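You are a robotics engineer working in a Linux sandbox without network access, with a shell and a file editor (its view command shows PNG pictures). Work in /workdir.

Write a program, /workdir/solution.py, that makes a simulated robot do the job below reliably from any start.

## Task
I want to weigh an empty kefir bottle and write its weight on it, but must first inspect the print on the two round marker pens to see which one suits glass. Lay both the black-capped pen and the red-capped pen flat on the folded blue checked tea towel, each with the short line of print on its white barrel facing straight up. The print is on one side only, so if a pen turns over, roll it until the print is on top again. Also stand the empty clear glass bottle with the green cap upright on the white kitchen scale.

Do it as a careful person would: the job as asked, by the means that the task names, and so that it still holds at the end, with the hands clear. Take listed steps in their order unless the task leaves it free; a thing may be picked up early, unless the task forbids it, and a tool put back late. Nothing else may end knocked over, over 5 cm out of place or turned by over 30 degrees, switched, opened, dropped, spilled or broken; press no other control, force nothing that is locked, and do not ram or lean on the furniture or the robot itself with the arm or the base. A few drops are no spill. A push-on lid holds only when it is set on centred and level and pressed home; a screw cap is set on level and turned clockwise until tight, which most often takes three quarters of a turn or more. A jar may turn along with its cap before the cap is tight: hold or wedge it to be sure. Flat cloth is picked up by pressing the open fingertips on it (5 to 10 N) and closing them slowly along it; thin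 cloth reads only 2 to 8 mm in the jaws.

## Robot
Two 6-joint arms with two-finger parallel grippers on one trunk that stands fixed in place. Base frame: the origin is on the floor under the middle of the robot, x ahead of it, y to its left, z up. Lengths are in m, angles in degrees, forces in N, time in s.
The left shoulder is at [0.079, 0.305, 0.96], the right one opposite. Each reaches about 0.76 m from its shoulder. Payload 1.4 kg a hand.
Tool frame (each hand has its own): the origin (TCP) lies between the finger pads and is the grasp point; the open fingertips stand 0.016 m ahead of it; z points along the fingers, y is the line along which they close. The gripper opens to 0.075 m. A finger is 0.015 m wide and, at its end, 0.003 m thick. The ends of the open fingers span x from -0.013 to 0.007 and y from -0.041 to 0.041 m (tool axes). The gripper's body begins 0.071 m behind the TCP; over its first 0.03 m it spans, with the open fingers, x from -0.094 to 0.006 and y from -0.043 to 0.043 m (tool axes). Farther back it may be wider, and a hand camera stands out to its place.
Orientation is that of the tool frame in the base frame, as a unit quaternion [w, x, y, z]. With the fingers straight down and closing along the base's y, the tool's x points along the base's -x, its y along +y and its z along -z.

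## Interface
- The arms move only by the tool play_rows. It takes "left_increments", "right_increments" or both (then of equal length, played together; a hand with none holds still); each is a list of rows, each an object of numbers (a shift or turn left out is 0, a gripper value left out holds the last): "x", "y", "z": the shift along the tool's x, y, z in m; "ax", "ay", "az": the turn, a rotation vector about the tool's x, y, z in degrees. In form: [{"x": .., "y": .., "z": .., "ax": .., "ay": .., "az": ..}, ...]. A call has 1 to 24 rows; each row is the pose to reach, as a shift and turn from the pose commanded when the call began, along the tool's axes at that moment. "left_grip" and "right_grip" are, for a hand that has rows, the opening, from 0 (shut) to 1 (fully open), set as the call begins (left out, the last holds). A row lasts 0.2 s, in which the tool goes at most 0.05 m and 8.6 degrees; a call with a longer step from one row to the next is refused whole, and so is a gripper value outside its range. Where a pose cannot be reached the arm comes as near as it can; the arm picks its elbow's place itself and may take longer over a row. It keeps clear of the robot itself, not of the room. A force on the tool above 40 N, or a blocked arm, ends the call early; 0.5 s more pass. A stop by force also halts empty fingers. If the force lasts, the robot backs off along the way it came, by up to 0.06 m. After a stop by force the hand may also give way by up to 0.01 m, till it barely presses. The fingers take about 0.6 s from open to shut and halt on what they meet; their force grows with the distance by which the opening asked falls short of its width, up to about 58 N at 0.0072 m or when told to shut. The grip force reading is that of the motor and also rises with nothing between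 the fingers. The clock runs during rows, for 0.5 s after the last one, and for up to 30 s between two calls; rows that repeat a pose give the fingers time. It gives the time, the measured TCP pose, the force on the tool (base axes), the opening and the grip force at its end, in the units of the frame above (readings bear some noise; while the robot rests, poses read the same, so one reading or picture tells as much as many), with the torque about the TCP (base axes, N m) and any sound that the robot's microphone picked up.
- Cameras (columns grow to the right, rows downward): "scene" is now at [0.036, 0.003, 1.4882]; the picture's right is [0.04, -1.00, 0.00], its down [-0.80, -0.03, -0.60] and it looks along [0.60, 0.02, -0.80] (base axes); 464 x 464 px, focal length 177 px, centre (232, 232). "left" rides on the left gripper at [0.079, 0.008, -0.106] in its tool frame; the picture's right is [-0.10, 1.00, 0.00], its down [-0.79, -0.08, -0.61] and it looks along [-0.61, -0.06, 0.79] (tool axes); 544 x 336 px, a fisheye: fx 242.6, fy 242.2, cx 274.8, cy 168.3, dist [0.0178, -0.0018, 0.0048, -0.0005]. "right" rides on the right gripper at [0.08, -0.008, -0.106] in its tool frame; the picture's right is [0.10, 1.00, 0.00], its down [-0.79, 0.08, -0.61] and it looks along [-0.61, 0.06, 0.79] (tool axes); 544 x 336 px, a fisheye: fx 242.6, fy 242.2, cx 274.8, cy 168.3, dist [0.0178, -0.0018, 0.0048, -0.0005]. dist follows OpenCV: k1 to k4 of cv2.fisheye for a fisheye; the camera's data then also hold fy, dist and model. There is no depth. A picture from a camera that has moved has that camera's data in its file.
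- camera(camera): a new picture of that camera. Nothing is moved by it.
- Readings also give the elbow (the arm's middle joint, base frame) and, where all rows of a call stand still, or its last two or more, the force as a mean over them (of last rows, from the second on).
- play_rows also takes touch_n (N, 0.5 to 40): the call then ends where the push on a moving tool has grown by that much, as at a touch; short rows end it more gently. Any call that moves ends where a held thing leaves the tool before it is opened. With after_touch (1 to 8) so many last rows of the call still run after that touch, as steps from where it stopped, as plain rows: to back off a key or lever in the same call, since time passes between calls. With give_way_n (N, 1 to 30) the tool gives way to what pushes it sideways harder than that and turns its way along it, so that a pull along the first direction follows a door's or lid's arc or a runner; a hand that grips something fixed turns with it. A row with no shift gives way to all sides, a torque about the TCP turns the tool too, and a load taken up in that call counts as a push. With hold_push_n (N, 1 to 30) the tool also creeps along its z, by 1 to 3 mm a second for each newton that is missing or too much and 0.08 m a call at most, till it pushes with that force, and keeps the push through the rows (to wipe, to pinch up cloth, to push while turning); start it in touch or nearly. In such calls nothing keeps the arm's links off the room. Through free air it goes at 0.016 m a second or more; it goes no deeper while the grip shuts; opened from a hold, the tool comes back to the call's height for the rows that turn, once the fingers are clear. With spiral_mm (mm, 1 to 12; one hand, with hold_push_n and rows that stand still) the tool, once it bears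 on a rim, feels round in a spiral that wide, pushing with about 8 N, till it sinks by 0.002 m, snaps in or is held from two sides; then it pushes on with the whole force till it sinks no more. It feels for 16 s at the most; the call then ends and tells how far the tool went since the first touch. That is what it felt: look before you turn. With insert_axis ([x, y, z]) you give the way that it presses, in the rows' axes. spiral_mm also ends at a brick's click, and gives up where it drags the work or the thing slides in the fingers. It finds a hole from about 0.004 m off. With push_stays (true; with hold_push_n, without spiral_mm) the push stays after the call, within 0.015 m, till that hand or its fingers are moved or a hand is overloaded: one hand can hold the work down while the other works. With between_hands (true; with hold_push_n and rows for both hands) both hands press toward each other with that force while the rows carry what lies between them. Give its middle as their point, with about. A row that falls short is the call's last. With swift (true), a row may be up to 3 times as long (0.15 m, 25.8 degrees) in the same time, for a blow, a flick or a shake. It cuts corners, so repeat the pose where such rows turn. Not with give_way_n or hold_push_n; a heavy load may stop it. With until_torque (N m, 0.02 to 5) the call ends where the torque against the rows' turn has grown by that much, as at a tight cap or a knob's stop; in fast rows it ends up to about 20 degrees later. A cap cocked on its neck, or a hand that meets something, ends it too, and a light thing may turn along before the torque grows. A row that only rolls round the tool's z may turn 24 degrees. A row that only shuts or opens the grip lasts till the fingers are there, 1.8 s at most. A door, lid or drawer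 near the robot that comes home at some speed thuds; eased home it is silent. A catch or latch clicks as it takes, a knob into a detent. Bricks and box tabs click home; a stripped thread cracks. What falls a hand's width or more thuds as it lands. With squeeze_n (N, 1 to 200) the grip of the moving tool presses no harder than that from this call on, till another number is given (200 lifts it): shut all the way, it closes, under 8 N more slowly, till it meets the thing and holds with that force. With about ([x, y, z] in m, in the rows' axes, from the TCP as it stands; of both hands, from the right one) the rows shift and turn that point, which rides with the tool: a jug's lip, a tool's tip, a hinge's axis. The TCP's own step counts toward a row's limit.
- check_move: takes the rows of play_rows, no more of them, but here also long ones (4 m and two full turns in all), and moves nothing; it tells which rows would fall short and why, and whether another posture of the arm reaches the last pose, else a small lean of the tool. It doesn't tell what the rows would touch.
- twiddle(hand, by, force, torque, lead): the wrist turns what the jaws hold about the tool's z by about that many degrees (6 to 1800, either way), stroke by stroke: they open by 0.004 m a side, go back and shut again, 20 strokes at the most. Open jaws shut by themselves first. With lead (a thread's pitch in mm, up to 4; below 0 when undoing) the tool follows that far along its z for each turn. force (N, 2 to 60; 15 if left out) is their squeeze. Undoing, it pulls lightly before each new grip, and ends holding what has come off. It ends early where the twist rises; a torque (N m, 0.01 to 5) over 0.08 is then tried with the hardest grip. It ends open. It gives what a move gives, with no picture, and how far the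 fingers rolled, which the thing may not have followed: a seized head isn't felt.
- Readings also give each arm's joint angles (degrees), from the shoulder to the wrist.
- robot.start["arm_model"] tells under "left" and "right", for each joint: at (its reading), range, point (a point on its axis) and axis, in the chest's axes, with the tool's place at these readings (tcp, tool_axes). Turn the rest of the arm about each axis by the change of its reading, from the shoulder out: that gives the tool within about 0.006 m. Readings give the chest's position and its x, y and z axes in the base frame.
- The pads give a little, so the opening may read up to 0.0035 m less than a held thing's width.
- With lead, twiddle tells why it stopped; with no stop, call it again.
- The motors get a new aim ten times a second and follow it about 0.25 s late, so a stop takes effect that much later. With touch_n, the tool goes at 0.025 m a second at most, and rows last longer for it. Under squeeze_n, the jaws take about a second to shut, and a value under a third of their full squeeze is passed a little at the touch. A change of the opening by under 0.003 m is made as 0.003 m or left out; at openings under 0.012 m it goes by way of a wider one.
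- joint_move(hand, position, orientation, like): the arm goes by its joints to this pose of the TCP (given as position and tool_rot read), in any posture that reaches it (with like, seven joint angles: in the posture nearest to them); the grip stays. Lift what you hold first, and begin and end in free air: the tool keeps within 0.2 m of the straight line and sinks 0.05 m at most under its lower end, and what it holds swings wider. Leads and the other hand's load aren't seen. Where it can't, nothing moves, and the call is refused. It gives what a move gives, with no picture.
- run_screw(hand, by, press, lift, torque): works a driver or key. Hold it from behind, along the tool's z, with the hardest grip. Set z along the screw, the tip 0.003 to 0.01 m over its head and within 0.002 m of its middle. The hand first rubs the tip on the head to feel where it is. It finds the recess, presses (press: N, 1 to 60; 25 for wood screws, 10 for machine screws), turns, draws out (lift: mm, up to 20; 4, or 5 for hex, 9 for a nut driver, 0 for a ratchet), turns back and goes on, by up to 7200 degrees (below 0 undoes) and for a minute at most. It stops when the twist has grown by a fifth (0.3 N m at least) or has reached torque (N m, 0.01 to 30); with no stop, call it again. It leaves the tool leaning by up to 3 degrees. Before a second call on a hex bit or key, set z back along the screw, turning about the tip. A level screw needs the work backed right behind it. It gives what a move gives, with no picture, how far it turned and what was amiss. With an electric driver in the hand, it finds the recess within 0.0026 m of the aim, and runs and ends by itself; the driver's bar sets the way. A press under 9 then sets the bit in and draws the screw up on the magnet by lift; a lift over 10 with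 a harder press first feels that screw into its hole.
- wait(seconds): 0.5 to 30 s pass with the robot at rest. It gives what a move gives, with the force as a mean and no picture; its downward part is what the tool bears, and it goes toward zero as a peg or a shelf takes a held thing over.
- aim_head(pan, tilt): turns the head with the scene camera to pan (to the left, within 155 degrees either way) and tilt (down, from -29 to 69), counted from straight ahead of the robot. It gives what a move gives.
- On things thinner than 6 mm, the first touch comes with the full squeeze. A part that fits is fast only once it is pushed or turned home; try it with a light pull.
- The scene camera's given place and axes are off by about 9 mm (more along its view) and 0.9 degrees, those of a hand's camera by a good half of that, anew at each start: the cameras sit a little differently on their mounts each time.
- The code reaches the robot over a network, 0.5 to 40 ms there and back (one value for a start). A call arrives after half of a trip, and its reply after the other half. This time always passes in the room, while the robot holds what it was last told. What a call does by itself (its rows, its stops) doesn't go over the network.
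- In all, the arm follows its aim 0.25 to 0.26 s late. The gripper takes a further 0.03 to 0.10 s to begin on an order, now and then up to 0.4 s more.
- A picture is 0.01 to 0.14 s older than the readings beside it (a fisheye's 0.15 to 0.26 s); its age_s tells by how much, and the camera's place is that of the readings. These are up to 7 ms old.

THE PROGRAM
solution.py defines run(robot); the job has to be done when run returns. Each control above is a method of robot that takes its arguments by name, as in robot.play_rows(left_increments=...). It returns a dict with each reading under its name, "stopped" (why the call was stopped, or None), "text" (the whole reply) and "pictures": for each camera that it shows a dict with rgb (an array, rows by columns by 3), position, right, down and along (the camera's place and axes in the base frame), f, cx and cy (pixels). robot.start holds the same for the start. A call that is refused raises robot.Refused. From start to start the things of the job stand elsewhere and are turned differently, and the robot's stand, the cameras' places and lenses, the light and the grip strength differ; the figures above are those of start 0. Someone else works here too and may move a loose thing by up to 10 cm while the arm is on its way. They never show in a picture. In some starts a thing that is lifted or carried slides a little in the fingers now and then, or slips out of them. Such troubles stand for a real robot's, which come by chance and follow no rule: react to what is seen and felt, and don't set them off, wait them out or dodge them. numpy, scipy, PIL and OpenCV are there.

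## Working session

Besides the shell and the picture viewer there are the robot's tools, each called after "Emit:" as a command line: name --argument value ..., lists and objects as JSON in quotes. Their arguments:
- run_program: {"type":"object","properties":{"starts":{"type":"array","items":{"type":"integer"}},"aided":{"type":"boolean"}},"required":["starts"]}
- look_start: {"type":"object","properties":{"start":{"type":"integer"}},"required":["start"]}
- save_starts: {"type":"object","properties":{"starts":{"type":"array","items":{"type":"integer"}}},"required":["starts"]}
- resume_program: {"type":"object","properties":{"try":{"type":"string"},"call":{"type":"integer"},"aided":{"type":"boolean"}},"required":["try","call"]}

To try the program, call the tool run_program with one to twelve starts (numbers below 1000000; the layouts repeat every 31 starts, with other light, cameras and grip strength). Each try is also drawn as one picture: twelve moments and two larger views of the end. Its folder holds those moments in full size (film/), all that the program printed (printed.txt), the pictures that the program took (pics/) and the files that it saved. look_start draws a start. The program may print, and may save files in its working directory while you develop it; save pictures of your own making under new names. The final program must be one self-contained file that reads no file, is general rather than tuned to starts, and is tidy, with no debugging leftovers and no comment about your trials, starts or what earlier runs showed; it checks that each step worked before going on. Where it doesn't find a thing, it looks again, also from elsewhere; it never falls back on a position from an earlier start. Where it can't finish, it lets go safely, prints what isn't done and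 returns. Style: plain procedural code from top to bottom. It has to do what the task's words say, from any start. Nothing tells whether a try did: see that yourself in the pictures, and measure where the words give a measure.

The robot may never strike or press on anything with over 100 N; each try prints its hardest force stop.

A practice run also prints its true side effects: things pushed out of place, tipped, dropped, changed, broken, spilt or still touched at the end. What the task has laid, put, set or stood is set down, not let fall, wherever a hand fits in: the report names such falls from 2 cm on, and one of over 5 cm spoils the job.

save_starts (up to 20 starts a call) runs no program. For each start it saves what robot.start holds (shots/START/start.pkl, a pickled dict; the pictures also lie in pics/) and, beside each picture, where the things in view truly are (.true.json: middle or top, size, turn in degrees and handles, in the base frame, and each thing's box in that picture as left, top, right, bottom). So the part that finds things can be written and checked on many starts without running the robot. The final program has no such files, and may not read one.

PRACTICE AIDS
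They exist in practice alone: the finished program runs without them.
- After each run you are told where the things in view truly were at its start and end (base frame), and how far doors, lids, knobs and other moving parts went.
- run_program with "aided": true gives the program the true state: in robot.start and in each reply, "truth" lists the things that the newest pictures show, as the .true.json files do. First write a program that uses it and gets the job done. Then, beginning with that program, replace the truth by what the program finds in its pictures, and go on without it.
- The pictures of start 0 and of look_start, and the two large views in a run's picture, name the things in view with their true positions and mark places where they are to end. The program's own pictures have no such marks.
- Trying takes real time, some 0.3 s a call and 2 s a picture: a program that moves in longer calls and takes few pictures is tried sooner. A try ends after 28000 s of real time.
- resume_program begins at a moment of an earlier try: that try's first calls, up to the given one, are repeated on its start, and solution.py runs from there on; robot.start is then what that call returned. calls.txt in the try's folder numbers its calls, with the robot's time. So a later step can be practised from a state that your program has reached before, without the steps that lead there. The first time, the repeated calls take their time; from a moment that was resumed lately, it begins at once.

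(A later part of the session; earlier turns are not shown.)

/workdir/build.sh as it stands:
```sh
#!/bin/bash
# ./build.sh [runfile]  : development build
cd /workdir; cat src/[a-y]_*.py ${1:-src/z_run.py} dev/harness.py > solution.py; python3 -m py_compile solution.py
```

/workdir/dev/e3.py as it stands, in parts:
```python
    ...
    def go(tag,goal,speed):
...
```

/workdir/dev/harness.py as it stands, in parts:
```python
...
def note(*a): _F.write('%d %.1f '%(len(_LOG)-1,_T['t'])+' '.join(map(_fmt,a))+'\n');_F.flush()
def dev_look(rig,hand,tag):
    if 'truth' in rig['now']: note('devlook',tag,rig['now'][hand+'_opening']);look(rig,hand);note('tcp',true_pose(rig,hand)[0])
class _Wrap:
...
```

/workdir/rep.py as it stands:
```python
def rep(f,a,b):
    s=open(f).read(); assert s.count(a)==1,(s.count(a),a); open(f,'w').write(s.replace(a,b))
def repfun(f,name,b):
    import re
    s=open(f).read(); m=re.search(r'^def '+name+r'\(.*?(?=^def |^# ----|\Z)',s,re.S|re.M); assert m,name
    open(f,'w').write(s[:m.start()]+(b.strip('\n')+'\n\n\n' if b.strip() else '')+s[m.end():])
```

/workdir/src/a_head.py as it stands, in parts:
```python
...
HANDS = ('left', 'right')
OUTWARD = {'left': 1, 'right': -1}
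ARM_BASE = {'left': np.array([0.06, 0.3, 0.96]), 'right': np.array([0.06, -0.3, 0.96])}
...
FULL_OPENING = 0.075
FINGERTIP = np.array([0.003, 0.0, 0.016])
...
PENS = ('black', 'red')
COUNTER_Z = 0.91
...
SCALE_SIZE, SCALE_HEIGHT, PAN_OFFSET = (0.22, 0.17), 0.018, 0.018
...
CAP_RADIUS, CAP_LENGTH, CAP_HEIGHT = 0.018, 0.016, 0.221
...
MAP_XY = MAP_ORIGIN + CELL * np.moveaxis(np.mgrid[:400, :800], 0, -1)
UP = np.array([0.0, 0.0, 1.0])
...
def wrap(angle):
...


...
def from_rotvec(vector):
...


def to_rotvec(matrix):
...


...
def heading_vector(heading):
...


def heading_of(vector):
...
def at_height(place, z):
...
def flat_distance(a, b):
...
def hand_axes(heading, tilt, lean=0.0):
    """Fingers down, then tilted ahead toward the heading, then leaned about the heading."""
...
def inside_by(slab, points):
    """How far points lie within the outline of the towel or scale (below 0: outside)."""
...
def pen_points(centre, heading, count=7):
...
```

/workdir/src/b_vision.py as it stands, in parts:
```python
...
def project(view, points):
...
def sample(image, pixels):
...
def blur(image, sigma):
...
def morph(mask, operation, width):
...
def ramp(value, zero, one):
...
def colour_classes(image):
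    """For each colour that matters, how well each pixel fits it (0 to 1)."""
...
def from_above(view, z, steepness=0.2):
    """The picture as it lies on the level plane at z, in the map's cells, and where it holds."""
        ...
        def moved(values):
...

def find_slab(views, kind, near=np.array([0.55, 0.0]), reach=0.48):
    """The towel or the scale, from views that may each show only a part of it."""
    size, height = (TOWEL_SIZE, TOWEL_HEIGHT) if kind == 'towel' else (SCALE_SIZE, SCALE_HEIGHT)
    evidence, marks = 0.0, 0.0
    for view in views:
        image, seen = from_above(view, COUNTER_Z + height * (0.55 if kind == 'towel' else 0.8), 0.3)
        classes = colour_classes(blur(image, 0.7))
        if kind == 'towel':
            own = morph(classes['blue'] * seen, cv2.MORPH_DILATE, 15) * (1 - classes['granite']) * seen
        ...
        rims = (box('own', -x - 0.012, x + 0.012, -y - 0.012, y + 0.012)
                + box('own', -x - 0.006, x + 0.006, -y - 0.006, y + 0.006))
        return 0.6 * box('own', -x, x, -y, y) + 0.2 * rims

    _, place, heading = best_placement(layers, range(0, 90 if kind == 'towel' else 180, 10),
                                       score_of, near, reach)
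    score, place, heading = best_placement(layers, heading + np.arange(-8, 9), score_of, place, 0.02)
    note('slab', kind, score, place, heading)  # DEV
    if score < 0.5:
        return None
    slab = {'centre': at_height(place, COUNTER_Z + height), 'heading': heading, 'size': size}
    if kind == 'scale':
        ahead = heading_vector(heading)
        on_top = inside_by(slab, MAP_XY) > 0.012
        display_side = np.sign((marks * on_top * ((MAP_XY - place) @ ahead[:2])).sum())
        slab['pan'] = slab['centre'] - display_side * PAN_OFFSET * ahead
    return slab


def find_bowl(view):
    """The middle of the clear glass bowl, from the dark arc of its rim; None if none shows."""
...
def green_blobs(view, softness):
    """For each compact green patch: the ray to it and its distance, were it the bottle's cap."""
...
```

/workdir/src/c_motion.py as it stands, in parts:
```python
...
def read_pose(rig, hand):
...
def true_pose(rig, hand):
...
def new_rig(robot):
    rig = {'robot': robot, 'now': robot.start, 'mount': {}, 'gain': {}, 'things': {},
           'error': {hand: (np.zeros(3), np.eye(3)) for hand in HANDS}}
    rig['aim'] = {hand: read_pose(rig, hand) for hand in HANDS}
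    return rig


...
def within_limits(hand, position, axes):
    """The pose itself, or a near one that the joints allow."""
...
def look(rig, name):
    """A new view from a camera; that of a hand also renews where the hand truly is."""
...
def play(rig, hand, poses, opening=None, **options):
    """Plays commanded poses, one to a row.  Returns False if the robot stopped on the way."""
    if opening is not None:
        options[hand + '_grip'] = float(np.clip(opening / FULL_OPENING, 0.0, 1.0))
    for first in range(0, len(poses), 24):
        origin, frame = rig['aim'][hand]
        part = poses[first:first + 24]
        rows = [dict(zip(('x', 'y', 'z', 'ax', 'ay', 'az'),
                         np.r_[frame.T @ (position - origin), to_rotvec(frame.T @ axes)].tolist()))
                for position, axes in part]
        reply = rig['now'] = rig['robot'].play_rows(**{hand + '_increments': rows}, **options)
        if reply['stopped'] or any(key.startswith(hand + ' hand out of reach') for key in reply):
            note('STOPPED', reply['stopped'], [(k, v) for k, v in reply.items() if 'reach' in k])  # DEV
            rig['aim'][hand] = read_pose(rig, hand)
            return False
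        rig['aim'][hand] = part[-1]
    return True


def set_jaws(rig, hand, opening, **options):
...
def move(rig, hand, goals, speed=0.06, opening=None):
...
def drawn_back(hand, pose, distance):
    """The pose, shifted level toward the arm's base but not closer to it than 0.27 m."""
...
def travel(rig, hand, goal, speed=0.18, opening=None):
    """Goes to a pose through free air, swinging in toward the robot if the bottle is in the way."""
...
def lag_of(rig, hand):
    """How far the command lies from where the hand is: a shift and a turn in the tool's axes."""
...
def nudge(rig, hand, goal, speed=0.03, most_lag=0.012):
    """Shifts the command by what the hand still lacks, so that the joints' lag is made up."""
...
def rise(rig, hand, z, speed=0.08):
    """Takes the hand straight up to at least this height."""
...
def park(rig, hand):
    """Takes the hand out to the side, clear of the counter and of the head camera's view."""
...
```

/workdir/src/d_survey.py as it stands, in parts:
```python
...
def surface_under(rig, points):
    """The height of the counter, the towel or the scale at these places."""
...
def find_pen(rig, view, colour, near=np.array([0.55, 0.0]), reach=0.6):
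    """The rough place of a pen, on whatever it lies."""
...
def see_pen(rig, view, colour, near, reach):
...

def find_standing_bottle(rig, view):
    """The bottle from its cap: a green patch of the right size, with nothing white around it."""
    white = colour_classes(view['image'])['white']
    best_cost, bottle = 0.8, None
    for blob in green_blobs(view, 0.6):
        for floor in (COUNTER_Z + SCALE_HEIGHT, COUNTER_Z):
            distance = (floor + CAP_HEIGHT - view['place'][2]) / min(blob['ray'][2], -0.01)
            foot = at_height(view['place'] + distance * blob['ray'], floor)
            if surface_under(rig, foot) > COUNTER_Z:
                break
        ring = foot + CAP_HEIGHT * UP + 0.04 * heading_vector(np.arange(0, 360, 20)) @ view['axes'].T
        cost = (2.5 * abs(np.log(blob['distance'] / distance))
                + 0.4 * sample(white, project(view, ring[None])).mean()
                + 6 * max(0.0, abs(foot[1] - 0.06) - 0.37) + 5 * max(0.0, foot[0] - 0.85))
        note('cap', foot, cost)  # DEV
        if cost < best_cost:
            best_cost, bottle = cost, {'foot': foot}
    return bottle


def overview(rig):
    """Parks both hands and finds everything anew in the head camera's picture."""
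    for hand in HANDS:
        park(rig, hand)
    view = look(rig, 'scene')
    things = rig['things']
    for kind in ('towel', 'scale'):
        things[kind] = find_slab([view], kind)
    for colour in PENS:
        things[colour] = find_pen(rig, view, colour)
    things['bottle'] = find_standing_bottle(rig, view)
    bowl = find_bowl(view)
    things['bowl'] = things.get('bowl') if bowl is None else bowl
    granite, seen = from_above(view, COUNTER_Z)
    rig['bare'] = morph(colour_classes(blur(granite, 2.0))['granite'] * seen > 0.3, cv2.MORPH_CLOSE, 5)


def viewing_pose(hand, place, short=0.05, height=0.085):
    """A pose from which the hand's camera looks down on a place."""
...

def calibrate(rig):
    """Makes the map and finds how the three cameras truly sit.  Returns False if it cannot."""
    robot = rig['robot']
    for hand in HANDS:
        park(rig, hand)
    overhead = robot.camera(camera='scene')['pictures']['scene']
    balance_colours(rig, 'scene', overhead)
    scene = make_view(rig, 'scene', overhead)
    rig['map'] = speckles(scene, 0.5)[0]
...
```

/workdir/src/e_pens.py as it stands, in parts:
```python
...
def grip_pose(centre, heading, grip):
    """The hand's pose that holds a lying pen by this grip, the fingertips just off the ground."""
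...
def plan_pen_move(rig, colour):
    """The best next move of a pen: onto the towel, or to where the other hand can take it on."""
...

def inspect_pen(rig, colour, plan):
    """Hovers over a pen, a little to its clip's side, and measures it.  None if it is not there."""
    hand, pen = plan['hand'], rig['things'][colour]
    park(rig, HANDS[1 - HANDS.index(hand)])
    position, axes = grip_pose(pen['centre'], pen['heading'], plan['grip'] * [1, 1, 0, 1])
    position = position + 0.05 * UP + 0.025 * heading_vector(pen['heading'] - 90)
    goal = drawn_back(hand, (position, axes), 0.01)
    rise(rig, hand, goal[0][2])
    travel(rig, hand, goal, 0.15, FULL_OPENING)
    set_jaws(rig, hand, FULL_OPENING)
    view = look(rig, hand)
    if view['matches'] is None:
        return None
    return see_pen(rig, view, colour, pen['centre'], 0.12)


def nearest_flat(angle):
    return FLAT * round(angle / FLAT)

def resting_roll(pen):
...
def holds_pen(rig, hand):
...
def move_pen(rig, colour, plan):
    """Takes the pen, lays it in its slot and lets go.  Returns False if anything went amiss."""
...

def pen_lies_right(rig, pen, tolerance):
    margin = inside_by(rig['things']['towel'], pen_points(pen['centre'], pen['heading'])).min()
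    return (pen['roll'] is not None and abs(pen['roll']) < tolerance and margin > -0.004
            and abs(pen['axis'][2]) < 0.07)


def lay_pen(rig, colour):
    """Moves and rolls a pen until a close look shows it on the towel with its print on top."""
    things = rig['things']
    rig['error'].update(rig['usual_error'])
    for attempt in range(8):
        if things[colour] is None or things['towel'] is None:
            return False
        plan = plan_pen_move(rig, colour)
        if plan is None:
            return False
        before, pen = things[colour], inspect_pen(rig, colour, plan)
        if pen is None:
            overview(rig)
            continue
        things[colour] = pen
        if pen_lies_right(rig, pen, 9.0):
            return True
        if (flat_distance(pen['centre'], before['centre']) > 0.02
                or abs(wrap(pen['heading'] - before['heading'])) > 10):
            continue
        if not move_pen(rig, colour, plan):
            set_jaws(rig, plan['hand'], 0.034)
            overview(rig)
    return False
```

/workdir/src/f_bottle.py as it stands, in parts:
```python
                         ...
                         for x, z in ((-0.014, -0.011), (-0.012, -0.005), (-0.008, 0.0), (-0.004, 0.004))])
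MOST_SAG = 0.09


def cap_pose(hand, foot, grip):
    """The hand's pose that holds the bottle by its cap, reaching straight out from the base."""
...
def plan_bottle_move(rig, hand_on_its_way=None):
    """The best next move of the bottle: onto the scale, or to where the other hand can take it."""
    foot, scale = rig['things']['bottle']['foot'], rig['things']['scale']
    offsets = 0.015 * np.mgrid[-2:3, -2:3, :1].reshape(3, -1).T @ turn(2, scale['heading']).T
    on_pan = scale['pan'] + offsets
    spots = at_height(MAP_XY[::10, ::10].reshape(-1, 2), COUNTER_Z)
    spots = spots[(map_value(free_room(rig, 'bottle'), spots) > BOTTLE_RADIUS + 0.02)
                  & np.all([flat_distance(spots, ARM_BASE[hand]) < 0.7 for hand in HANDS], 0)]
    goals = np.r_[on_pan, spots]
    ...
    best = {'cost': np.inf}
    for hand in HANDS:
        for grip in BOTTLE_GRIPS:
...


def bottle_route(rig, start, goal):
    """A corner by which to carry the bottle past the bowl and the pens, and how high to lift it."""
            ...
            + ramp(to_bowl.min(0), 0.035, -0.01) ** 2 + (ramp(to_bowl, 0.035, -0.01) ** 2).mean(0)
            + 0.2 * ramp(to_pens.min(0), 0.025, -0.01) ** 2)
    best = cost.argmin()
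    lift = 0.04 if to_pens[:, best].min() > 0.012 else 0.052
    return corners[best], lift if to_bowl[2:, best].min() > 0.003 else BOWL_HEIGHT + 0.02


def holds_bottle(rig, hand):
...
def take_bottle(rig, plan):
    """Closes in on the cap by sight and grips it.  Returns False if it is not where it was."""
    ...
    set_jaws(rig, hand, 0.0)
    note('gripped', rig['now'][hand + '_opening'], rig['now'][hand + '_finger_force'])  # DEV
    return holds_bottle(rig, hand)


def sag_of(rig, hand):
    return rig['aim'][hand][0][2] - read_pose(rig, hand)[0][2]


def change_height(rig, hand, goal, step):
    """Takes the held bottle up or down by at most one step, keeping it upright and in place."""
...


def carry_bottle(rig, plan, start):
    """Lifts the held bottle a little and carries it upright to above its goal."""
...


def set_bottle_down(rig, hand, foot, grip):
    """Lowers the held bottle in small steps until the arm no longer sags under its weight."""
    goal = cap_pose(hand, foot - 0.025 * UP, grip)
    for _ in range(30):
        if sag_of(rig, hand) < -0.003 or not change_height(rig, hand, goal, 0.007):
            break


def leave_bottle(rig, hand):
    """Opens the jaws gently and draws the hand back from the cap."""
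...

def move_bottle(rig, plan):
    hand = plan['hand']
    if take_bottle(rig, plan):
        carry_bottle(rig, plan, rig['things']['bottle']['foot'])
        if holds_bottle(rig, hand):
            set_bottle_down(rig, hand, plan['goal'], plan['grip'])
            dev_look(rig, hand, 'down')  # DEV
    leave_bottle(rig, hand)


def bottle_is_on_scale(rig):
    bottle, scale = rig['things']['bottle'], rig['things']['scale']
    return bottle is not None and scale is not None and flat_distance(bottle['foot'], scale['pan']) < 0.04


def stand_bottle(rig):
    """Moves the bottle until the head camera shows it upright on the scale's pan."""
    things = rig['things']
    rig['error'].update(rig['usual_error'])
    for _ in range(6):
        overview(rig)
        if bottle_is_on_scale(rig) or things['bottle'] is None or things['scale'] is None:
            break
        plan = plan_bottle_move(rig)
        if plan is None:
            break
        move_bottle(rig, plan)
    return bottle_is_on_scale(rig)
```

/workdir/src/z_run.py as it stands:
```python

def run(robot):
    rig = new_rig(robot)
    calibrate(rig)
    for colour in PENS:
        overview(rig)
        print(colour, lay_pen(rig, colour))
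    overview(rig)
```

```bash
cd /workdir && cat > e.py <<'E'
from rep import *
c='src/c_motion.py';d='src/d_survey.py';e='src/e_pens.py';f='src/f_bottle.py';b='src/b_vision.py'
rep(c,"'mount': {}, 'gain': {}, 'things': {},\n","'mount': {}, 'gain': {}, 'things': {}, 'done': set(),\n")
rep(c,"""        reply = rig['now'] = rig['robot'].play_rows(**{hand + '_increments': rows}, **options)
""","""        try:
            reply = rig['now'] = rig['robot'].play_rows(**{hand + '_increments': rows}, **options)
        except rig['robot'].Refused as refusal:
            print('The robot refused a move:', refusal)
            return False
""")
rep(b,"def find_slab(views, kind, near=np.array([0.55, 0.0]), reach=0.48):","def find_slab(views, kind, near=np.array([0.55, 0.0]), reach=0.48, least_score=0.5):")
rep(b,"""    if score < 0.5:
        return None
    slab""","""    if score < least_score:
        return None
    slab""")
repfun(d,'find_standing_bottle','''
def find_standing_bottle(rig, view):
    """The bottle from its cap: a green patch of the right size, with nothing white around it."""
    white = colour_classes(view['image'])['white']
    best_cost, bottle = 0.8, None
    for blob in green_blobs(view, 0.6):
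        for floor in (COUNTER_Z + SCALE_HEIGHT, COUNTER_Z):
            drop = floor + CAP_HEIGHT - view['place'][2]
            distance = drop / blob['ray'][2] if max(drop, blob['ray'][2]) < -0.1 else blob['distance']
            cap = view['place'] + distance * blob['ray']
            if surface_under(rig, cap) > COUNTER_Z:
                break
        ring = cap + 0.04 * heading_vector(np.arange(0, 360, 20)) @ view['axes'].T
        cost = (2.5 * abs(np.log(blob['distance'] / distance)) + 15 * abs(cap[2] - floor - CAP_HEIGHT)
                + 0.4 * sample(white, project(view, ring[None])).mean()
                + 6 * max(0.0, abs(cap[1] - 0.06) - 0.37) + 5 * max(0.0, cap[0] - 0.85))
        note('cap', cap, cost)  # DEV
        if cost < best_cost:
            best_cost, bottle = cost, {'foot': at_height(cap, floor)}
    return bottle


def find_thing(rig, view, name):
    if name in PENS:
        return find_pen(rig, view, name)
    return find_standing_bottle(rig, view) if name == 'bottle' else find_slab([view], name)
''')
repfun(d,'overview','''
def overview(rig):
    """Parks both hands and finds everything anew in the head camera's picture."""
    for hand in HANDS:
        park(rig, hand)
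    view = look(rig, 'scene')
    things, before = rig['things'], dict(rig['things'])
    for name in ('towel', 'scale', 'bottle') + PENS:
        things[name] = find_thing(rig, view, name)
    for colour in rig['done'] & set(PENS):
        pen = things[colour]
        if pen is None or flat_distance(pen['centre'], before[colour]['centre']) > 0.01:
            rig['done'].discard(colour)
    bowl = find_bowl(view)
    things['bowl'] = before.get('bowl') if bowl is None else bowl
    image, seen = from_above(view, COUNTER_Z)
    rig['bare'] = morph(colour_classes(blur(image, 2.0))['granite'] * seen > 0.3, cv2.MORPH_CLOSE, 5)
''')
rep(d,'''def calibrate(rig):''','''def search(rig, name):
    """Looks for a missing thing again, from the head and then from both hands.  True if found."""
    things = rig['things']
    if things[name] is None:
        overview(rig)
    for hand in HANDS:
        for inward in (0.35, 0.1, -0.15):
            if things[name] is not None:
                return True
            toward = np.array([0.48, -inward * OUTWARD[hand], 0.0])
            pose = viewing_pose(hand, ARM_BASE[hand] + toward, 0.13, 0.12)
            if name == 'bottle':
                pose = (pose[0], hand_axes(heading_of(toward), 45.0))
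            travel(rig, hand, pose, opening=FULL_OPENING)
            set_jaws(rig, hand, FULL_OPENING)
            things[name] = find_thing(rig, look(rig, hand), name)
            park(rig, hand)
    return things[name] is not None


def calibrate(rig):''')
repfun(e,'inspect_pen','''
def inspect_pen(rig, colour, plan):
    """Hovers over a pen, at first on its clip's side, and measures it.  None if it is not there."""
    hand, pen = plan['hand'], rig['things'][colour]
    park(rig, HANDS[1 - HANDS.index(hand)])
    position, axes = grip_pose(pen['centre'], pen['heading'], plan['grip'] * [1, 1, 0, 1])
    for height, aside, back in ((0.05, 0.025, 0.01), (0.065, 0.0, 0.04)):
        above = position + height * UP + aside * heading_vector(pen['heading'] - 90)
        goal = drawn_back(hand, (above, axes), back)
        rise(rig, hand, goal[0][2])
        travel(rig, hand, goal, 0.15, FULL_OPENING)
        set_jaws(rig, hand, FULL_OPENING)
        view = look(rig, hand)
        seen = view['matches'] and see_pen(rig, view, colour, pen['centre'], 0.12)
        if seen is not None:
            return seen
    return None
''')
repfun(e,'pen_lies_right','''
def let_go_of_pen(rig, hand):
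    """Lowers a pen that is still held to what lies below it, and opens the jaws."""
    if holds_pen(rig, hand):
        position, axes = true_pose(rig, hand)
        tip = position + axes @ FINGERTIP
        move(rig, hand, [(position - (tip[2] - surface_under(rig, tip) - 0.002) * UP, axes)], 0.03)
    set_jaws(rig, hand, 0.034)


def pen_lies_right(rig, pen):
    margin = inside_by(rig['things']['towel'], pen_points(pen['centre'], pen['heading'])).min()
    return resting_roll(pen) == 0 and margin > -0.004 and abs(pen['axis'][2]) < 0.07
''')
repfun(e,'lay_pen','''
def lay_pen(rig, colour):
    """Moves and rolls a pen until a close look shows it on the towel with its print on top."""
    things = rig['things']
    rig['error'].update(rig['usual_error'])
    for _ in range(12):
        plan = search(rig, 'towel') and search(rig, colour) and plan_pen_move(rig, colour)
        if not plan:
            return
        before, pen = things[colour], inspect_pen(rig, colour, plan)
        if pen is None:
            overview(rig)
            continue
        things[colour] = pen
        if pen_lies_right(rig, pen):
            rig['done'].add(colour)
            return
        if (flat_distance(pen['centre'], before['centre']) > 0.02
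                or abs(wrap(pen['heading'] - before['heading'])) > 10):
            continue
        rig['done'].clear()
        if not move_pen(rig, colour, plan):
            let_go_of_pen(rig, plan['hand'])
            overview(rig)
''')
rep(f,"offsets = 0.015 * np.mgrid","offsets = 0.01 * np.mgrid")
rep(f,"""    note('gripped', rig['now'][hand + '_opening'], rig['now'][hand + '_finger_force'])  # DEV
""","""    note('gripped', rig['now'][hand + '_opening'], rig['now'][hand + '_finger_force'])  # DEV
    # What the arm's error cannot explain is put down to the bottle having been moved.
    shift, twist = rig['error'][hand]
    excess = at_height(shift - rig['usual_error'][hand][0], 0.0)
    note('excess', excess)  # DEV
    excess -= np.clip(excess, -0.02, 0.02)
    rig['error'][hand], rig['things']['bottle'] = (shift - excess, twist), {'foot': foot - excess}
""")
repfun(f,'change_height','''
def bear_bottle(rig, hand, goal, speed):
    """Takes the held bottle toward a pose.  Returns False if it has left the hand."""
    shift, twist = lag_of(rig, hand)
    if not nudge(rig, hand, goal, speed, MOST_SAG) and holds_bottle(rig, hand):
        # A stop sets the command back to the measured pose, from which the arm would sag anew.
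        position, axes = read_pose(rig, hand)
        borne = within_limits(hand, position + axes @ shift, axes @ from_rotvec(twist))
        play(rig, hand, [borne, borne], swift=True)
    return holds_bottle(rig, hand)


def change_height(rig, hand, goal, step):
    """Takes the held bottle up or down by at most one step, keeping it upright and in place."""
    z = true_pose(rig, hand)[0][2]
    note('height', (z - goal[0][2]) * 1e3, 'sag', sag_of(rig, hand) * 1e3, to_rotvec(true_pose(rig, hand)[1].T @ goal[1]))  # DEV
    place = at_height(goal[0], np.clip(goal[0][2], z - step, z + step))
    return bear_bottle(rig, hand, (place, goal[1]), 0.03)
''')
repfun(f,'carry_bottle','''
def held_foot(rig, plan):
    """The place on the ground below the held bottle."""
    position, axes = true_pose(rig, plan['hand'])
    cap = position + axes @ [plan['grip'][1], 0.0, plan['grip'][2]]
    return at_height(cap, surface_under(rig, cap))


def carry_bottle(rig, plan):
    """Lifts the held bottle a little and carries it upright to above its goal, or as far as it can."""
    hand, places = plan['hand'], [held_foot(rig, plan)]
    corner, lift = bottle_route(rig, places[0], plan['goal'])
    note('route', places[0], corner, plan['goal'], lift)  # DEV
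    for end in (corner, plan['goal']):
        count = int(np.ceil(flat_distance(places[-1], end) / 0.06))
        places += list(np.linspace(places[-1], end, count + 1)[1:])
    for number, place in enumerate(places):
        position, axes = cap_pose(hand, at_height(place, COUNTER_Z + lift), plan['grip'])
        surplus = np.clip(true_pose(rig, hand)[0][2] - position[2], 0.0, 0.01)
        if number and not bear_bottle(rig, hand, (position + surplus * UP, axes), 0.04):
            return False
        for _ in range(12):
            if true_pose(rig, hand)[0][2] > position[2] - 0.005:
                break
            if not change_height(rig, hand, (position, axes), 0.015):
                return False
        dev_look(rig, hand, 'carry')  # DEV
        if np.linalg.norm(true_pose(rig, hand)[0] - position - 0.01 * UP) > 0.03:
            return False
    return True


def scale_has_moved(rig):
    """Looks from the head whether the scale is still where it was, and notes it if not."""
    before, view = rig['things']['scale'], look(rig, 'scene')
    image, seen = from_above(view, before['centre'][2], 0.3)
    bared = colour_classes(blur(image, 1.5))['granite'] * seen
    note('bared', bared[inside_by(before, MAP_XY) > 0].mean(), seen[inside_by(before, MAP_XY) > 0].mean())  # DEV
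    if bared[inside_by(before, MAP_XY) > 0].mean() < 0.08:
        return False
    rig['things']['scale'] = find_slab([view], 'scale', before['centre'], 0.12, 0.2) or before
    return flat_distance(rig['things']['scale']['centre'], before['centre']) > 0.015
''')
repfun(f,'set_bottle_down','''
def set_bottle_down(rig, hand, foot, grip):
    """Lowers the held bottle in small steps until the arm no longer sags under its weight."""
    goal = cap_pose(hand, foot - 0.025 * UP, grip)
    for _ in range(30):
        if sag_of(rig, hand) < -0.003 or not change_height(rig, hand, goal, 0.007):
            break
''')
repfun(f,'move_bottle','''
def move_bottle(rig, plan):
    """Takes the bottle to its goal, or sets it down where the way there ends, and lets go."""
    hand = plan['hand']
    if take_bottle(rig, plan):
        arrived = carry_bottle(rig, plan)
        if arrived and plan['goal'][2] > COUNTER_Z and scale_has_moved(rig):
            plan['goal'] = rig['things']['scale']['centre']
            arrived = carry_bottle(rig, plan)
        if holds_bottle(rig, hand):
            set_bottle_down(rig, hand, plan['goal'] if arrived else held_foot(rig, plan), plan['grip'])
            dev_look(rig, hand, 'down')  # DEV
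    leave_bottle(rig, hand)
''')
repfun(f,'bottle_is_on_scale','')
repfun(f,'stand_bottle','''
def stand_bottle(rig):
    """Moves the bottle until the head camera shows it upright on the scale's pan."""
    things = rig['things']
    overview(rig)
    for _ in range(6):
        if not (search(rig, 'scale') and search(rig, 'bottle')):
            return
        if flat_distance(things['bottle']['foot'], things['scale']['pan']) < 0.04:
            rig['done'].add('bottle')
            return
        rig['error'].update(rig['usual_error'])
        plan = plan_bottle_move(rig)
        if plan is None:
            return
        move_bottle(rig, plan)
        overview(rig)
''')
rep(f,"""            + 0.2 * ramp(to_pens.min(0), 0.025, -0.01) ** 2)
    best = cost.argmin()
    lift = 0.04 if to_pens[:, best].min() > 0.012 else 0.052
""","""            + 0.2 * ramp(to_pens.min(0), 0.025, -0.01) ** 2)
    best, lift = cost.argmin(), 0.038
    if to_pens[:, best].min() < 0.012:
        lift = 0.052
        rig['done'].clear()
""")
open('src/z_run.py','w').write('''# ---------------------------------------------------------------- the job

JOBS = {'black': 'the black-capped pen does not lie on the towel with its print up',
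        'red': 'the red-capped pen does not lie on the towel with its print up',
        'bottle': 'the bottle does not stand on the scale'}


def run(robot):
    rig = new_rig(robot)
    if calibrate(rig):
        # Whatever a later move may have disturbed counts as not done until it is seen again.
        for _ in range(3):
            for colour in 2 * PENS:
                if colour not in rig['done']:
                    overview(rig)
                    lay_pen(rig, colour)
            stand_bottle(rig)
            if rig['done'] == set(JOBS):
                break
    else:
        print('The cameras could not be matched to each other.')
    for hand in HANDS:
        park(rig, hand)
    for name, failure in JOBS.items():
        if name not in rig['done']:
            print('Not done, as far as the cameras show:', failure)
''')
E
python3 e.py && ./build.sh && python3 - <<'E'
import json,glob
for s in range(31):
    f=glob.glob(f'/workdir/shots/{s}/pics/*scene.true.json')[0];T=json.load(open(f))
    T=T if isinstance(T,list) else T.get('things',T)
    o=[]
    for x in T:
        if any(k in x['name'] for k in('marker pen','glass bottle','tea towel','bowl')) or x['name']=='kitchen scale':
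            c=x.get('centre') or x.get('middle') or x.get('top');o.append('%s %.2f,%.2f'%(x['name'].split()[-1][:3],c[0],c[1]))
    print(s,' '.join(sorted(o)))
E
```

```text
0 bot 0.71,0.07 pen 0.52,-0.29 pen 0.53,0.08 sca 0.52,0.22 tow 0.48,-0.11
1 bot 0.61,0.06 pen 0.43,0.09 pen 0.57,-0.30 sca 0.52,0.22 tow 0.45,-0.12
2 bot 0.71,0.05 pen 0.48,0.13 pen 0.55,-0.26 sca 0.57,0.27 tow 0.48,-0.06
3 bot 0.70,0.02 pen 0.46,-0.02 pen 0.48,-0.40 sca 0.57,0.17 tow 0.61,-0.15
4 bot 0.73,-0.05 pen 0.47,0.02 pen 0.52,-0.32 sca 0.57,0.17 tow 0.50,-0.16
5 bot 0.66,-0.10 pen 0.50,-0.39 pen 0.51,0.05 sca 0.52,0.17 tow 0.43,-0.11
6 bot 0.72,0.09 pen 0.47,-0.23 pen 0.48,0.14 sca 0.57,0.27 tow 0.49,-0.02
7 bot 0.69,0.04 bow 0.73,0.22 pen 0.48,0.12 pen 0.52,-0.34 sca 0.52,0.27 tow 0.51,-0.05
8 bot 0.75,-0.07 pen 0.53,-0.39 pen 0.53,0.00 sca 0.57,0.17 tow 0.55,-0.18
9 bot 0.59,0.06 pen 0.40,-0.21 pen 0.40,0.09 sca 0.52,0.22 tow 0.57,-0.11
10 bot 0.72,0.00 pen 0.46,0.10 pen 0.61,-0.31 sca 0.57,0.22 tow 0.57,-0.10
11 bot 0.71,-0.11 pen 0.55,-0.37 pen 0.58,0.01 sca 0.57,0.17 tow 0.53,-0.17
12 bot 0.69,0.01 pen 0.49,-0.26 pen 0.49,0.10 sca 0.52,0.27 tow 0.47,-0.04
13 bot 0.66,0.03 bow 0.73,0.17 pen 0.49,0.05 pen 0.52,-0.35 sca 0.52,0.22 tow 0.48,-0.12
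14 bot 0.66,-0.04 pen 0.49,-0.38 pen 0.53,0.02 sca 0.52,0.17 tow 0.48,-0.17
15 bot 0.68,-0.02 pen 0.49,-0.30 pen 0.55,0.07 sca 0.52,0.22 tow 0.42,-0.09
16 bot 0.73,0.10 pen 0.55,-0.34 pen 0.56,0.13 sca 0.57,0.27 tow 0.57,-0.14
17 bot 0.73,0.06 pen 0.47,-0.34 pen 0.54,0.09 sca 0.52,0.22 tow 0.45,-0.10
18 bot 0.74,0.00 pen 0.51,-0.00 pen 0.53,-0.35 sca 0.57,0.17 tow 0.60,-0.15
19 bot 0.64,0.09 bow 0.68,0.22 pen 0.48,0.14 pen 0.52,-0.29 sca 0.47,0.27 tow 0.44,-0.07
20 bot 0.72,0.03 pen 0.42,0.08 pen 0.50,-0.40 sca 0.52,0.22 tow 0.49,-0.19
21 bot 0.73,-0.07 pen 0.48,0.02 pen 0.51,-0.32 sca 0.52,0.17 tow 0.53,-0.14
22 bot 0.61,0.02 pen 0.48,0.07 pen 0.54,-0.37 sca 0.57,0.22 tow 0.62,-0.16
23 bot 0.65,0.02 pen 0.45,0.03 pen 0.47,-0.38 sca 0.52,0.17 tow 0.54,-0.15
24 bot 0.75,-0.00 pen 0.52,0.11 pen 0.56,-0.25 sca 0.57,0.27 tow 0.49,-0.04
25 bot 0.71,-0.01 pen 0.47,-0.38 pen 0.54,0.02 sca 0.57,0.17 tow 0.55,-0.17
26 bot 0.72,0.00 pen 0.49,-0.30 pen 0.51,0.09 sca 0.52,0.22 tow 0.57,-0.10
27 bot 0.65,-0.01 pen 0.40,0.09 pen 0.60,-0.27 sca 0.52,0.22 tow 0.48,-0.07
28 bot 0.72,-0.07 pen 0.49,-0.38 pen 0.50,-0.00 sca 0.52,0.17 tow 0.52,-0.15
29 bot 0.67,0.04 pen 0.48,0.07 pen 0.55,-0.28 sca 0.52,0.22 tow 0.42,-0.11
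30 bot 0.77,0.15 bow 0.73,0.27 pen 0.38,0.19 pen 0.43,-0.23 sca 0.52,0.32 tow 0.51,-0.00
```

```bash
cd /workdir && cat > e.py <<'E'
from rep import *
f='src/f_bottle.py'
rep(f,"""    things = rig['things']
    overview(rig)
    for _ in range(6):""","""    things = rig['things']
    rig['done'].discard('bottle')
    overview(rig)
    for _ in range(6):""")
rep(f,"""    best, lift = cost.argmin(), 0.038
    if to_pens[:, best].min() < 0.012:
        lift = 0.052
        rig['done'].clear()
""","""    best = cost.argmin()
    lift = LOW_LIFT if to_pens[:, best].min() > 0.012 else LOW_LIFT + 0.014
""")
rep(f,"MOST_SAG = 0.09\n","LOW_LIFT = 0.038\nMOST_SAG = 0.09\n")
rep(f,"""    for end in (corner, plan['goal']):
""","""    if lift > LOW_LIFT:
        rig['done'].clear()
    for end in (corner, plan['goal']):
""")
rep('dev/harness.py',"note('devlook',tag,rig['now'][hand+'_opening']);look(rig,hand);note('tcp',true_pose(rig,hand)[0])","note('devlook',tag,rig['now'][hand+'_opening'],true_pose(rig,hand)[0]);rig['robot'].camera(camera=hand)")
E
python3 e.py && ./build.sh
```

```text
(no output)
```

Emit:
run_program --starts '[24,3,18,22,9,5]' --aided true

```text
start 24: the program ran to its end; ended at 265 s after 175 calls; force stops 0; side effects: none; picture: runs/012_start24/film.png
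truly, at the start (base frame, m): marker pen middle [0.555, -0.246, 0.919], turned -111.0 degrees; folded tea towel middle [0.49, -0.04, 0.918], turned 160.0 degrees; marker pen middle [0.522, 0.114, 0.919], turned -7.0 degrees; glass bottle middle [0.749, -0.001, 1.023], turned -176.0 degrees; kitchen scale pan top [0.588, 0.27, 0.928], turned -90.0 degrees; kitchen scale tare button middle [0.484, 0.215, 0.929], slid to -0.0 (shut 0.0, open 0.002); kitchen scale middle [0.57, 0.27, 0.919], turned -90.0 degrees; top left unit drawer middle [0.627, 0.5, 0.786], slid to 0.0 (shut 0.0, open 0.475); right middle cupboard door middle [0.429, -0.399, 0.515], turned to 0.0 degrees (shut 0.0, open 108.0)
truly, at the end (base frame, m): marker pen middle [0.489, -0.063, 0.936], turned 179.0 degrees; folded tea towel middle [0.492, -0.042, 0.918], turned 160.0 degrees; marker pen middle [0.502, -0.01, 0.936], turned -12.0 degrees; glass bottle middle [0.6, 0.264, 1.041], turned -158.0 degrees; kitchen scale pan top [0.588, 0.27, 0.928], turned -90.0 degrees; wooden spoon middle [0.47, -0.8, 0.918], turned -90.0 degrees; kitchen scale middle [0.57, 0.27, 0.919], turned -90.0 degrees; green bottle cap middle [0.6, 0.264, 1.149], turned -158.0 degrees; top left unit drawer middle [0.627, 0.5, 0.786], slid to 0.0 (shut 0.0, open 0.475)
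truly, parts that move: kitchen scale tare button slides from 0 (shut) to 2 (open) mm: -0 at the start, -0 to -0 on the way, -0 at the end; top left unit drawer slides from 0 (shut) to 475 (open) mm: 0 at the start, 0 to 0 on the way, 0 at the end; right middle cupboard door turns from 0 (shut) to 108 (open) degrees: 0 at the start, 0 to 0 on the way, 0 at the end; left middle cupboard door turns from 0 (shut) to 108 (open) degrees: 0 at the start, 0 to 0 on the way, 0 at the end; dial turns from 0 (shut) to 355 (open) degrees: 0 at the start, 0 to 0 on the way, 0 at the end; kettle switch turns from 0 (shut) to 14 (open) degrees: 0 at the start, 0 to 0 on the way, 0 at the end

start 3: the program ran to its end; ended at 210 s after 144 calls; force stops 0; side effects: none; picture: runs/012_start3/film.png
truly, at the start (base frame, m): marker pen middle [0.482, -0.401, 0.919], turned -156.0 degrees; folded tea towel middle [0.614, -0.146, 0.918], turned 27.0 degrees; marker pen middle [0.459, -0.023, 0.919], turned 101.0 degrees; glass bottle middle [0.7, 0.02, 1.023], turned -90.0 degrees; kitchen scale pan top [0.588, 0.17, 0.928], turned -90.0 degrees; kitchen scale tare button middle [0.484, 0.115, 0.929], slid to -0.0 (shut 0.0, open 0.002); kitchen scale middle [0.57, 0.17, 0.919], turned -90.0 degrees; top left unit drawer middle [0.627, 0.4, 0.786], slid to 0.0 (shut 0.0, open 0.475); right middle cupboard door middle [0.429, -0.499, 0.515], turned to 0.0 degrees (shut 0.0, open 108.0); wooden spoon middle [0.47, -0.9, 0.918], turned -90.0 degrees; second left unit drawer middle [0.627, 0.4, 0.641], slid to 0.0 (shut 0.0, open 0.475); kitchen timer middle [0.71, 0.49, 0.927], turned -80.0 degrees
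truly, at the end (base frame, m): marker pen middle [0.623, -0.163, 0.936], turned -145.0 degrees; folded tea towel middle [0.615, -0.145, 0.918], turned 26.0 degrees; marker pen middle [0.601, -0.125, 0.936], turned 36.0 degrees; glass bottle middle [0.593, 0.167, 1.041], turned -78.0 degrees; kitchen scale pan top [0.588, 0.17, 0.928], turned -90.0 degrees
truly, parts that move: kitchen scale tare button slides from 0 (shut) to 2 (open) mm: -0 at the start, -0 to -0 on the way, -0 at the end; top left unit drawer slides from 0 (shut) to 475 (open) mm: 0 at the start, 0 to 0 on the way, 0 at the end; right middle cupboard door turns from 0 (shut) to 108 (open) degrees: 0 at the start, 0 to 0 on the way, 0 at the end; second left unit drawer slides from 0 (shut) to 475 (open) mm: 0 at the start, 0 to 0 on the way, 0 at the end; dial turns from 0 (shut) to 355 (open) degrees: 0 at the start, 0 to 0 on the way, 0 at the end; left middle cupboard door turns from 0 (shut) to 108 (open) degrees: 0 at the start, 0 to 0 on the way, 0 at the end

start 18: the program ran to its end; ended at 204 s after 137 calls; force stops 0; side effects: none; picture: runs/012_start18/film.png
truly, at the start (base frame, m): marker pen middle [0.528, -0.353, 0.919], turned 157.0 degrees; folded tea towel middle [0.601, -0.152, 0.918], turned 111.0 degrees; marker pen middle [0.509, -0.002, 0.919], turned 18.0 degrees; glass bottle middle [0.739, 0.004, 1.023], turned -92.0 degrees; kitchen scale pan top [0.588, 0.17, 0.928], turned -90.0 degrees; kitchen scale tare button middle [0.484, 0.115, 0.929], slid to -0.0 (shut 0.0, open 0.002); kitchen scale middle [0.57, 0.17, 0.919], turned -90.0 degrees; top left unit drawer middle [0.627, 0.4, 0.786], slid to 0.0 (shut 0.0, open 0.475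); right middle cupboard door middle [0.429, -0.499, 0.515], turned to 0.0 degrees (shut 0.0, open 108.0); wooden spoon middle [0.47, -0.9, 0.918], turned -90.0 degrees; second left unit drawer middle [0.627, 0.4, 0.641], slid to 0.0 (shut 0.0, open 0.475); kitchen timer middle [0.71, 0.49, 0.927], turned -80.0 degrees
truly, at the end (base frame, m): marker pen middle [0.604, -0.172, 0.936], turned -168.0 degrees; folded tea towel middle [0.602, -0.152, 0.918], turned 111.0 degrees; marker pen middle [0.6, -0.129, 0.936], turned 12.0 degrees; glass bottle middle [0.597, 0.17, 1.041], turned -84.0 degrees; kitchen scale pan top [0.588, 0.17, 0.928], turned -90.0 degrees
truly, parts that move: kitchen scale tare button slides from 0 (shut) to 2 (open) mm: -0 at the start, -0 to -0 on the way, -0 at the end; top left unit drawer slides from 0 (shut) to 475 (open) mm: 0 at the start, 0 to 0 on the way, 0 at the end; right middle cupboard door turns from 0 (shut) to 108 (open) degrees: 0 at the start, 0 to 0 on the way, 0 at the end; second left unit drawer slides from 0 (shut) to 475 (open) mm: 0 at the start, 0 to 0 on the way, 0 at the end; dial turns from 0 (shut) to 355 (open) degrees: 0 at the start, 0 to 0 on the way, 0 at the end; left middle cupboard door turns from 0 (shut) to 108 (open) degrees: 0 at the start, 0 to 0 on the way, 0 at the end; kettle switch turns from 0 (shut) to 14 (open) degrees: 0 at the start, 0 to 0 on the way, 0 at the end

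start 22: the program ran to its end; ended at 290 s after 203 calls; force stops 0; side effects: none; picture: runs/012_start22/film.png
truly, at the start (base frame, m): marker pen middle [0.543, -0.366, 0.919], turned 140.0 degrees; folded tea towel middle [0.625, -0.163, 0.918], turned 16.0 degrees; marker pen middle [0.477, 0.065, 0.919], turned -16.0 degrees; glass bottle middle [0.613, 0.024, 1.023], turned 61.0 degrees; kitchen scale pan top [0.588, 0.22, 0.928], turned -90.0 degrees; kitchen scale tare button middle [0.484, 0.165, 0.929], slid to -0.0 (shut 0.0, open 0.002); kitchen scale middle [0.57, 0.22, 0.919], turned -90.0 degrees; top left unit drawer middle [0.627, 0.45, 0.786], slid to 0.0 (shut 0.0, open 0.475); right middle cupboard door middle [0.429, -0.449, 0.515], turned to 0.0 degrees (shut 0.0, open 108.0); second left unit drawer middle [0.627, 0.45, 0.641], slid to 0.0 (shut 0.0, open 0.475)
truly, at the end (base frame, m): marker pen middle [0.633, -0.18, 0.936], turned -179.0 degrees; folded tea towel middle [0.637, -0.159, 0.918], turned 15.0 degrees; marker pen middle [0.622, -0.141, 0.936], turned -177.0 degrees; glass bottle middle [0.608, 0.215, 1.041], turned 75.0 degrees; kitchen scale pan top [0.588, 0.22, 0.928], turned -90.0 degrees; wooden spoon middle [0.47, -0.85, 0.918], turned -90.0 degrees
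truly, parts that move: kitchen scale tare button slides from 0 (shut) to 2 (open) mm: -0 at the start, -0 to -0 on the way, -0 at the end; top left unit drawer slides from 0 (shut) to 475 (open) mm: 0 at the start, 0 to 0 on the way, 0 at the end; right middle cupboard door turns from 0 (shut) to 108 (open) degrees: 0 at the start, 0 to 0 on the way, 0 at the end; second left unit drawer slides from 0 (shut) to 475 (open) mm: 0 at the start, 0 to 0 on the way, 0 at the end; left middle cupboard door turns from 0 (shut) to 108 (open) degrees: 0 at the start, 0 to 0 on the way, 0 at the end; dial turns from 0 (shut) to 355 (open) degrees: 0 at the start, 0 to 0 on the way, 0 at the end

start 9: the program ran to its end; ended at 203 s after 137 calls; force stops 0; side effects: none; picture: runs/012_start9/film.png
truly, at the start (base frame, m): marker pen middle [0.397, -0.209, 0.919], turned -129.0 degrees; folded tea towel middle [0.57, -0.113, 0.918], turned -5.0 degrees; marker pen middle [0.4, 0.086, 0.919], turned 160.0 degrees; glass bottle middle [0.589, 0.059, 1.023], turned -72.0 degrees; kitchen scale pan top [0.538, 0.22, 0.928], turned -90.0 degrees; kitchen scale tare button middle [0.434, 0.165, 0.929], slid to -0.0 (shut 0.0, open 0.002); kitchen scale middle [0.52, 0.22, 0.919], turned -90.0 degrees; green bottle cap middle [0.589, 0.059, 1.131], turned -72.0 degrees; top left unit drawer middle [0.577, 0.45, 0.786], slid to 0.0 (shut 0.0, open 0.475); dial middle [0.66, 0.54, 0.958], turned to 0.0 degrees (shut 0.0, open 355.0); kitchen timer middle [0.66, 0.54, 0.927], turned -80.0 degrees
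truly, at the end (base frame, m): marker pen middle [0.568, -0.135, 0.936], turned 180.0 degrees; folded tea towel middle [0.571, -0.113, 0.918], turned -6.0 degrees; marker pen middle [0.568, -0.08, 0.936], turned -180.0 degrees; glass bottle middle [0.545, 0.221, 1.041], turned -59.0 degrees; kitchen scale pan top [0.538, 0.22, 0.928], turned -90.0 degrees; wooden spoon middle [0.42, -0.85, 0.918], turned -90.0 degrees; kitchen scale middle [0.52, 0.22, 0.919], turned -90.0 degrees; green bottle cap middle [0.545, 0.221, 1.149], turned -59.0 degrees; dial middle [0.66, 0.54, 0.958], turned to 0.0 degrees (shut 0.0, open 355.0); top left unit drawer middle [0.577, 0.45, 0.786], slid to 0.0 (shut 0.0, open 0.475); kitchen timer middle [0.66, 0.54, 0.927], turned -80.0 degrees
truly, parts that move: kitchen scale tare button slides from 0 (shut) to 2 (open) mm: -0 at the start, -0 to -0 on the way, -0 at the end; top left unit drawer slides from 0 (shut) to 475 (open) mm: 0 at the start, 0 to 0 on the way, 0 at the end; dial turns from 0 (shut) to 355 (open) degrees: 0 at the start, 0 to 0 on the way, 0 at the end; left middle cupboard door turns from 0 (shut) to 108 (open) degrees: 0 at the start, 0 to 0 on the way, 0 at the end; kettle switch turns from 0 (shut) to 14 (open) degrees: 0 at the start, 0 to 0 on the way, 0 at the end

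start 5: the program ran to its end; ended at 215 s after 144 calls; force stops 0; side effects: none; picture: runs/012_start5/film.png
truly, at the start (base frame, m): marker pen middle [0.503, -0.386, 0.919], turned 24.0 degrees; folded tea towel middle [0.433, -0.106, 0.918], turned -119.0 degrees; marker pen middle [0.511, 0.049, 0.919], turned 168.0 degrees; glass bottle middle [0.659, -0.095, 1.023], turned -124.0 degrees; kitchen scale pan top [0.538, 0.17, 0.928], turned -90.0 degrees; kitchen scale tare button middle [0.434, 0.115, 0.929], slid to -0.0 (shut 0.0, open 0.002); top left unit drawer middle [0.577, 0.4, 0.786], slid to 0.0 (shut 0.0, open 0.475); kitchen scale middle [0.52, 0.17, 0.919], turned -90.0 degrees; second left unit drawer middle [0.577, 0.4, 0.641], slid to 0.0 (shut 0.0, open 0.475); kitchen timer middle [0.66, 0.49, 0.927], turned -80.0 degrees; dial middle [0.66, 0.49, 0.958], turned to 0.0 degrees (shut 0.0, open 355.0); right middle cupboard door middle [0.379, -0.499, 0.515], turned to 0.0 degrees (shut 0.0, open 108.0)
truly, at the end (base frame, m): marker pen middle [0.43, -0.132, 0.936], turned -12.0 degrees; folded tea towel middle [0.433, -0.107, 0.918], turned -120.0 degrees; marker pen middle [0.439, -0.082, 0.936], turned 169.0 degrees; glass bottle middle [0.55, 0.17, 1.041], turned -100.0 degrees; kitchen scale pan top [0.538, 0.17, 0.928], turned -90.0 degrees; dial middle [0.66, 0.49, 0.958], turned to 0.0 degrees (shut 0.0, open 355.0); kitchen timer middle [0.66, 0.49, 0.927], turned -80.0 degrees; top left unit drawer middle [0.577, 0.4, 0.786], slid to 0.0 (shut 0.0, open 0.475)
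truly, parts that move: kitchen scale tare button slides from 0 (shut) to 2 (open) mm: -0 at the start, -0 to -0 on the way, -0 at the end; top left unit drawer slides from 0 (shut) to 475 (open) mm: 0 at the start, 0 to 0 on the way, 0 at the end; second left unit drawer slides from 0 (shut) to 475 (open) mm: 0 at the start, 0 to 0 on the way, 0 at the end; dial turns from 0 (shut) to 355 (open) degrees: 0 at the start, 0 to 0 on the way, 0 at the end; right middle cupboard door turns from 0 (shut) to 108 (open) degrees: 0 at the start, 0 to 0 on the way, 0 at the end; left middle cupboard door turns from 0 (shut) to 108 (open) degrees: 0 at the start, 0 to 0 on the way, 0 at the end; kettle switch turns from 0 (shut) to 14 (open) degrees: 0 at the start, 0 to 0 on the way, 0 at the end
```

```bash
cd /workdir; ls runs/012_start22 runs/012_start22/film; ls runs/012_start22/pics | head -4; cat > chk.py <<'E'
import pickle,glob,sys,re
for d in sorted(glob.glob(f'runs/{sys.argv[1]}_*')):
    L=pickle.load(open(d+'/log.pkl','rb'));N=open(d+'/notes.txt').read()
    T=[r['truth'] for n,k,r in L if n=='camera' and k['camera']=='scene' and 'truth' in r]
    print(d[5:],[(x['name'].split()[-1][:3],x['tilt']) for x in T[-1] if x['name'] in('marker pen','glass bottle')] if T else '','lay',N.count('laying'),'grab',N.count('gripped'),'stops',re.findall(r'STOPPED .*?: (.{22})',N),N.count('STOPPED'),'locfail',N.count('locate failed'),N.split()[-2:],open(d+'/printed.txt').read()[:300])
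E
python3 chk.py 012
```

```text
runs/012_start22:
calls.txt
film
film.png
log.pkl
notes.txt
pics
printed.txt
solution.py

runs/012_start22/film:
00_0s.png
01_17s.png
02_41s.png
03_62s.png
04_79s.png
05_99s.png
06_119s.png
07_149s.png
08_181s.png
09_211s.png
10_253s.png
11_290s.png
000_left.json
000_left.png
000_right.json
000_right.png
012_start18 [('pen', 0), ('pen', 0), ('bot', 0)] lay 2 grab 1 stops [] 0 locfail 3 ['cpu', '33.95'] 
012_start22 [('pen', 0), ('pen', 0), ('bot', 0)] lay 4 grab 1 stops [] 0 locfail 3 ['cpu', '38.54'] 
012_start24 [('pen', 0), ('pen', 0), ('bot', 0)] lay 2 grab 2 stops ['the held thing left th'] 1 locfail 6 ['cpu', '38.06'] 
012_start3 [('pen', 0), ('pen', 0), ('bot', 0)] lay 2 grab 1 stops [] 0 locfail 3 ['cpu', '33.84'] 
012_start5 [('pen', 0), ('pen', 0), ('bot', 0)] lay 2 grab 1 stops [] 0 locfail 3 ['cpu', '34.54'] 
012_start9 [('pen', 0), ('pen', 0), ('bot', 0)] lay 2 grab 1 stops [] 0 locfail 3 ['cpu', '33.32'] 
```

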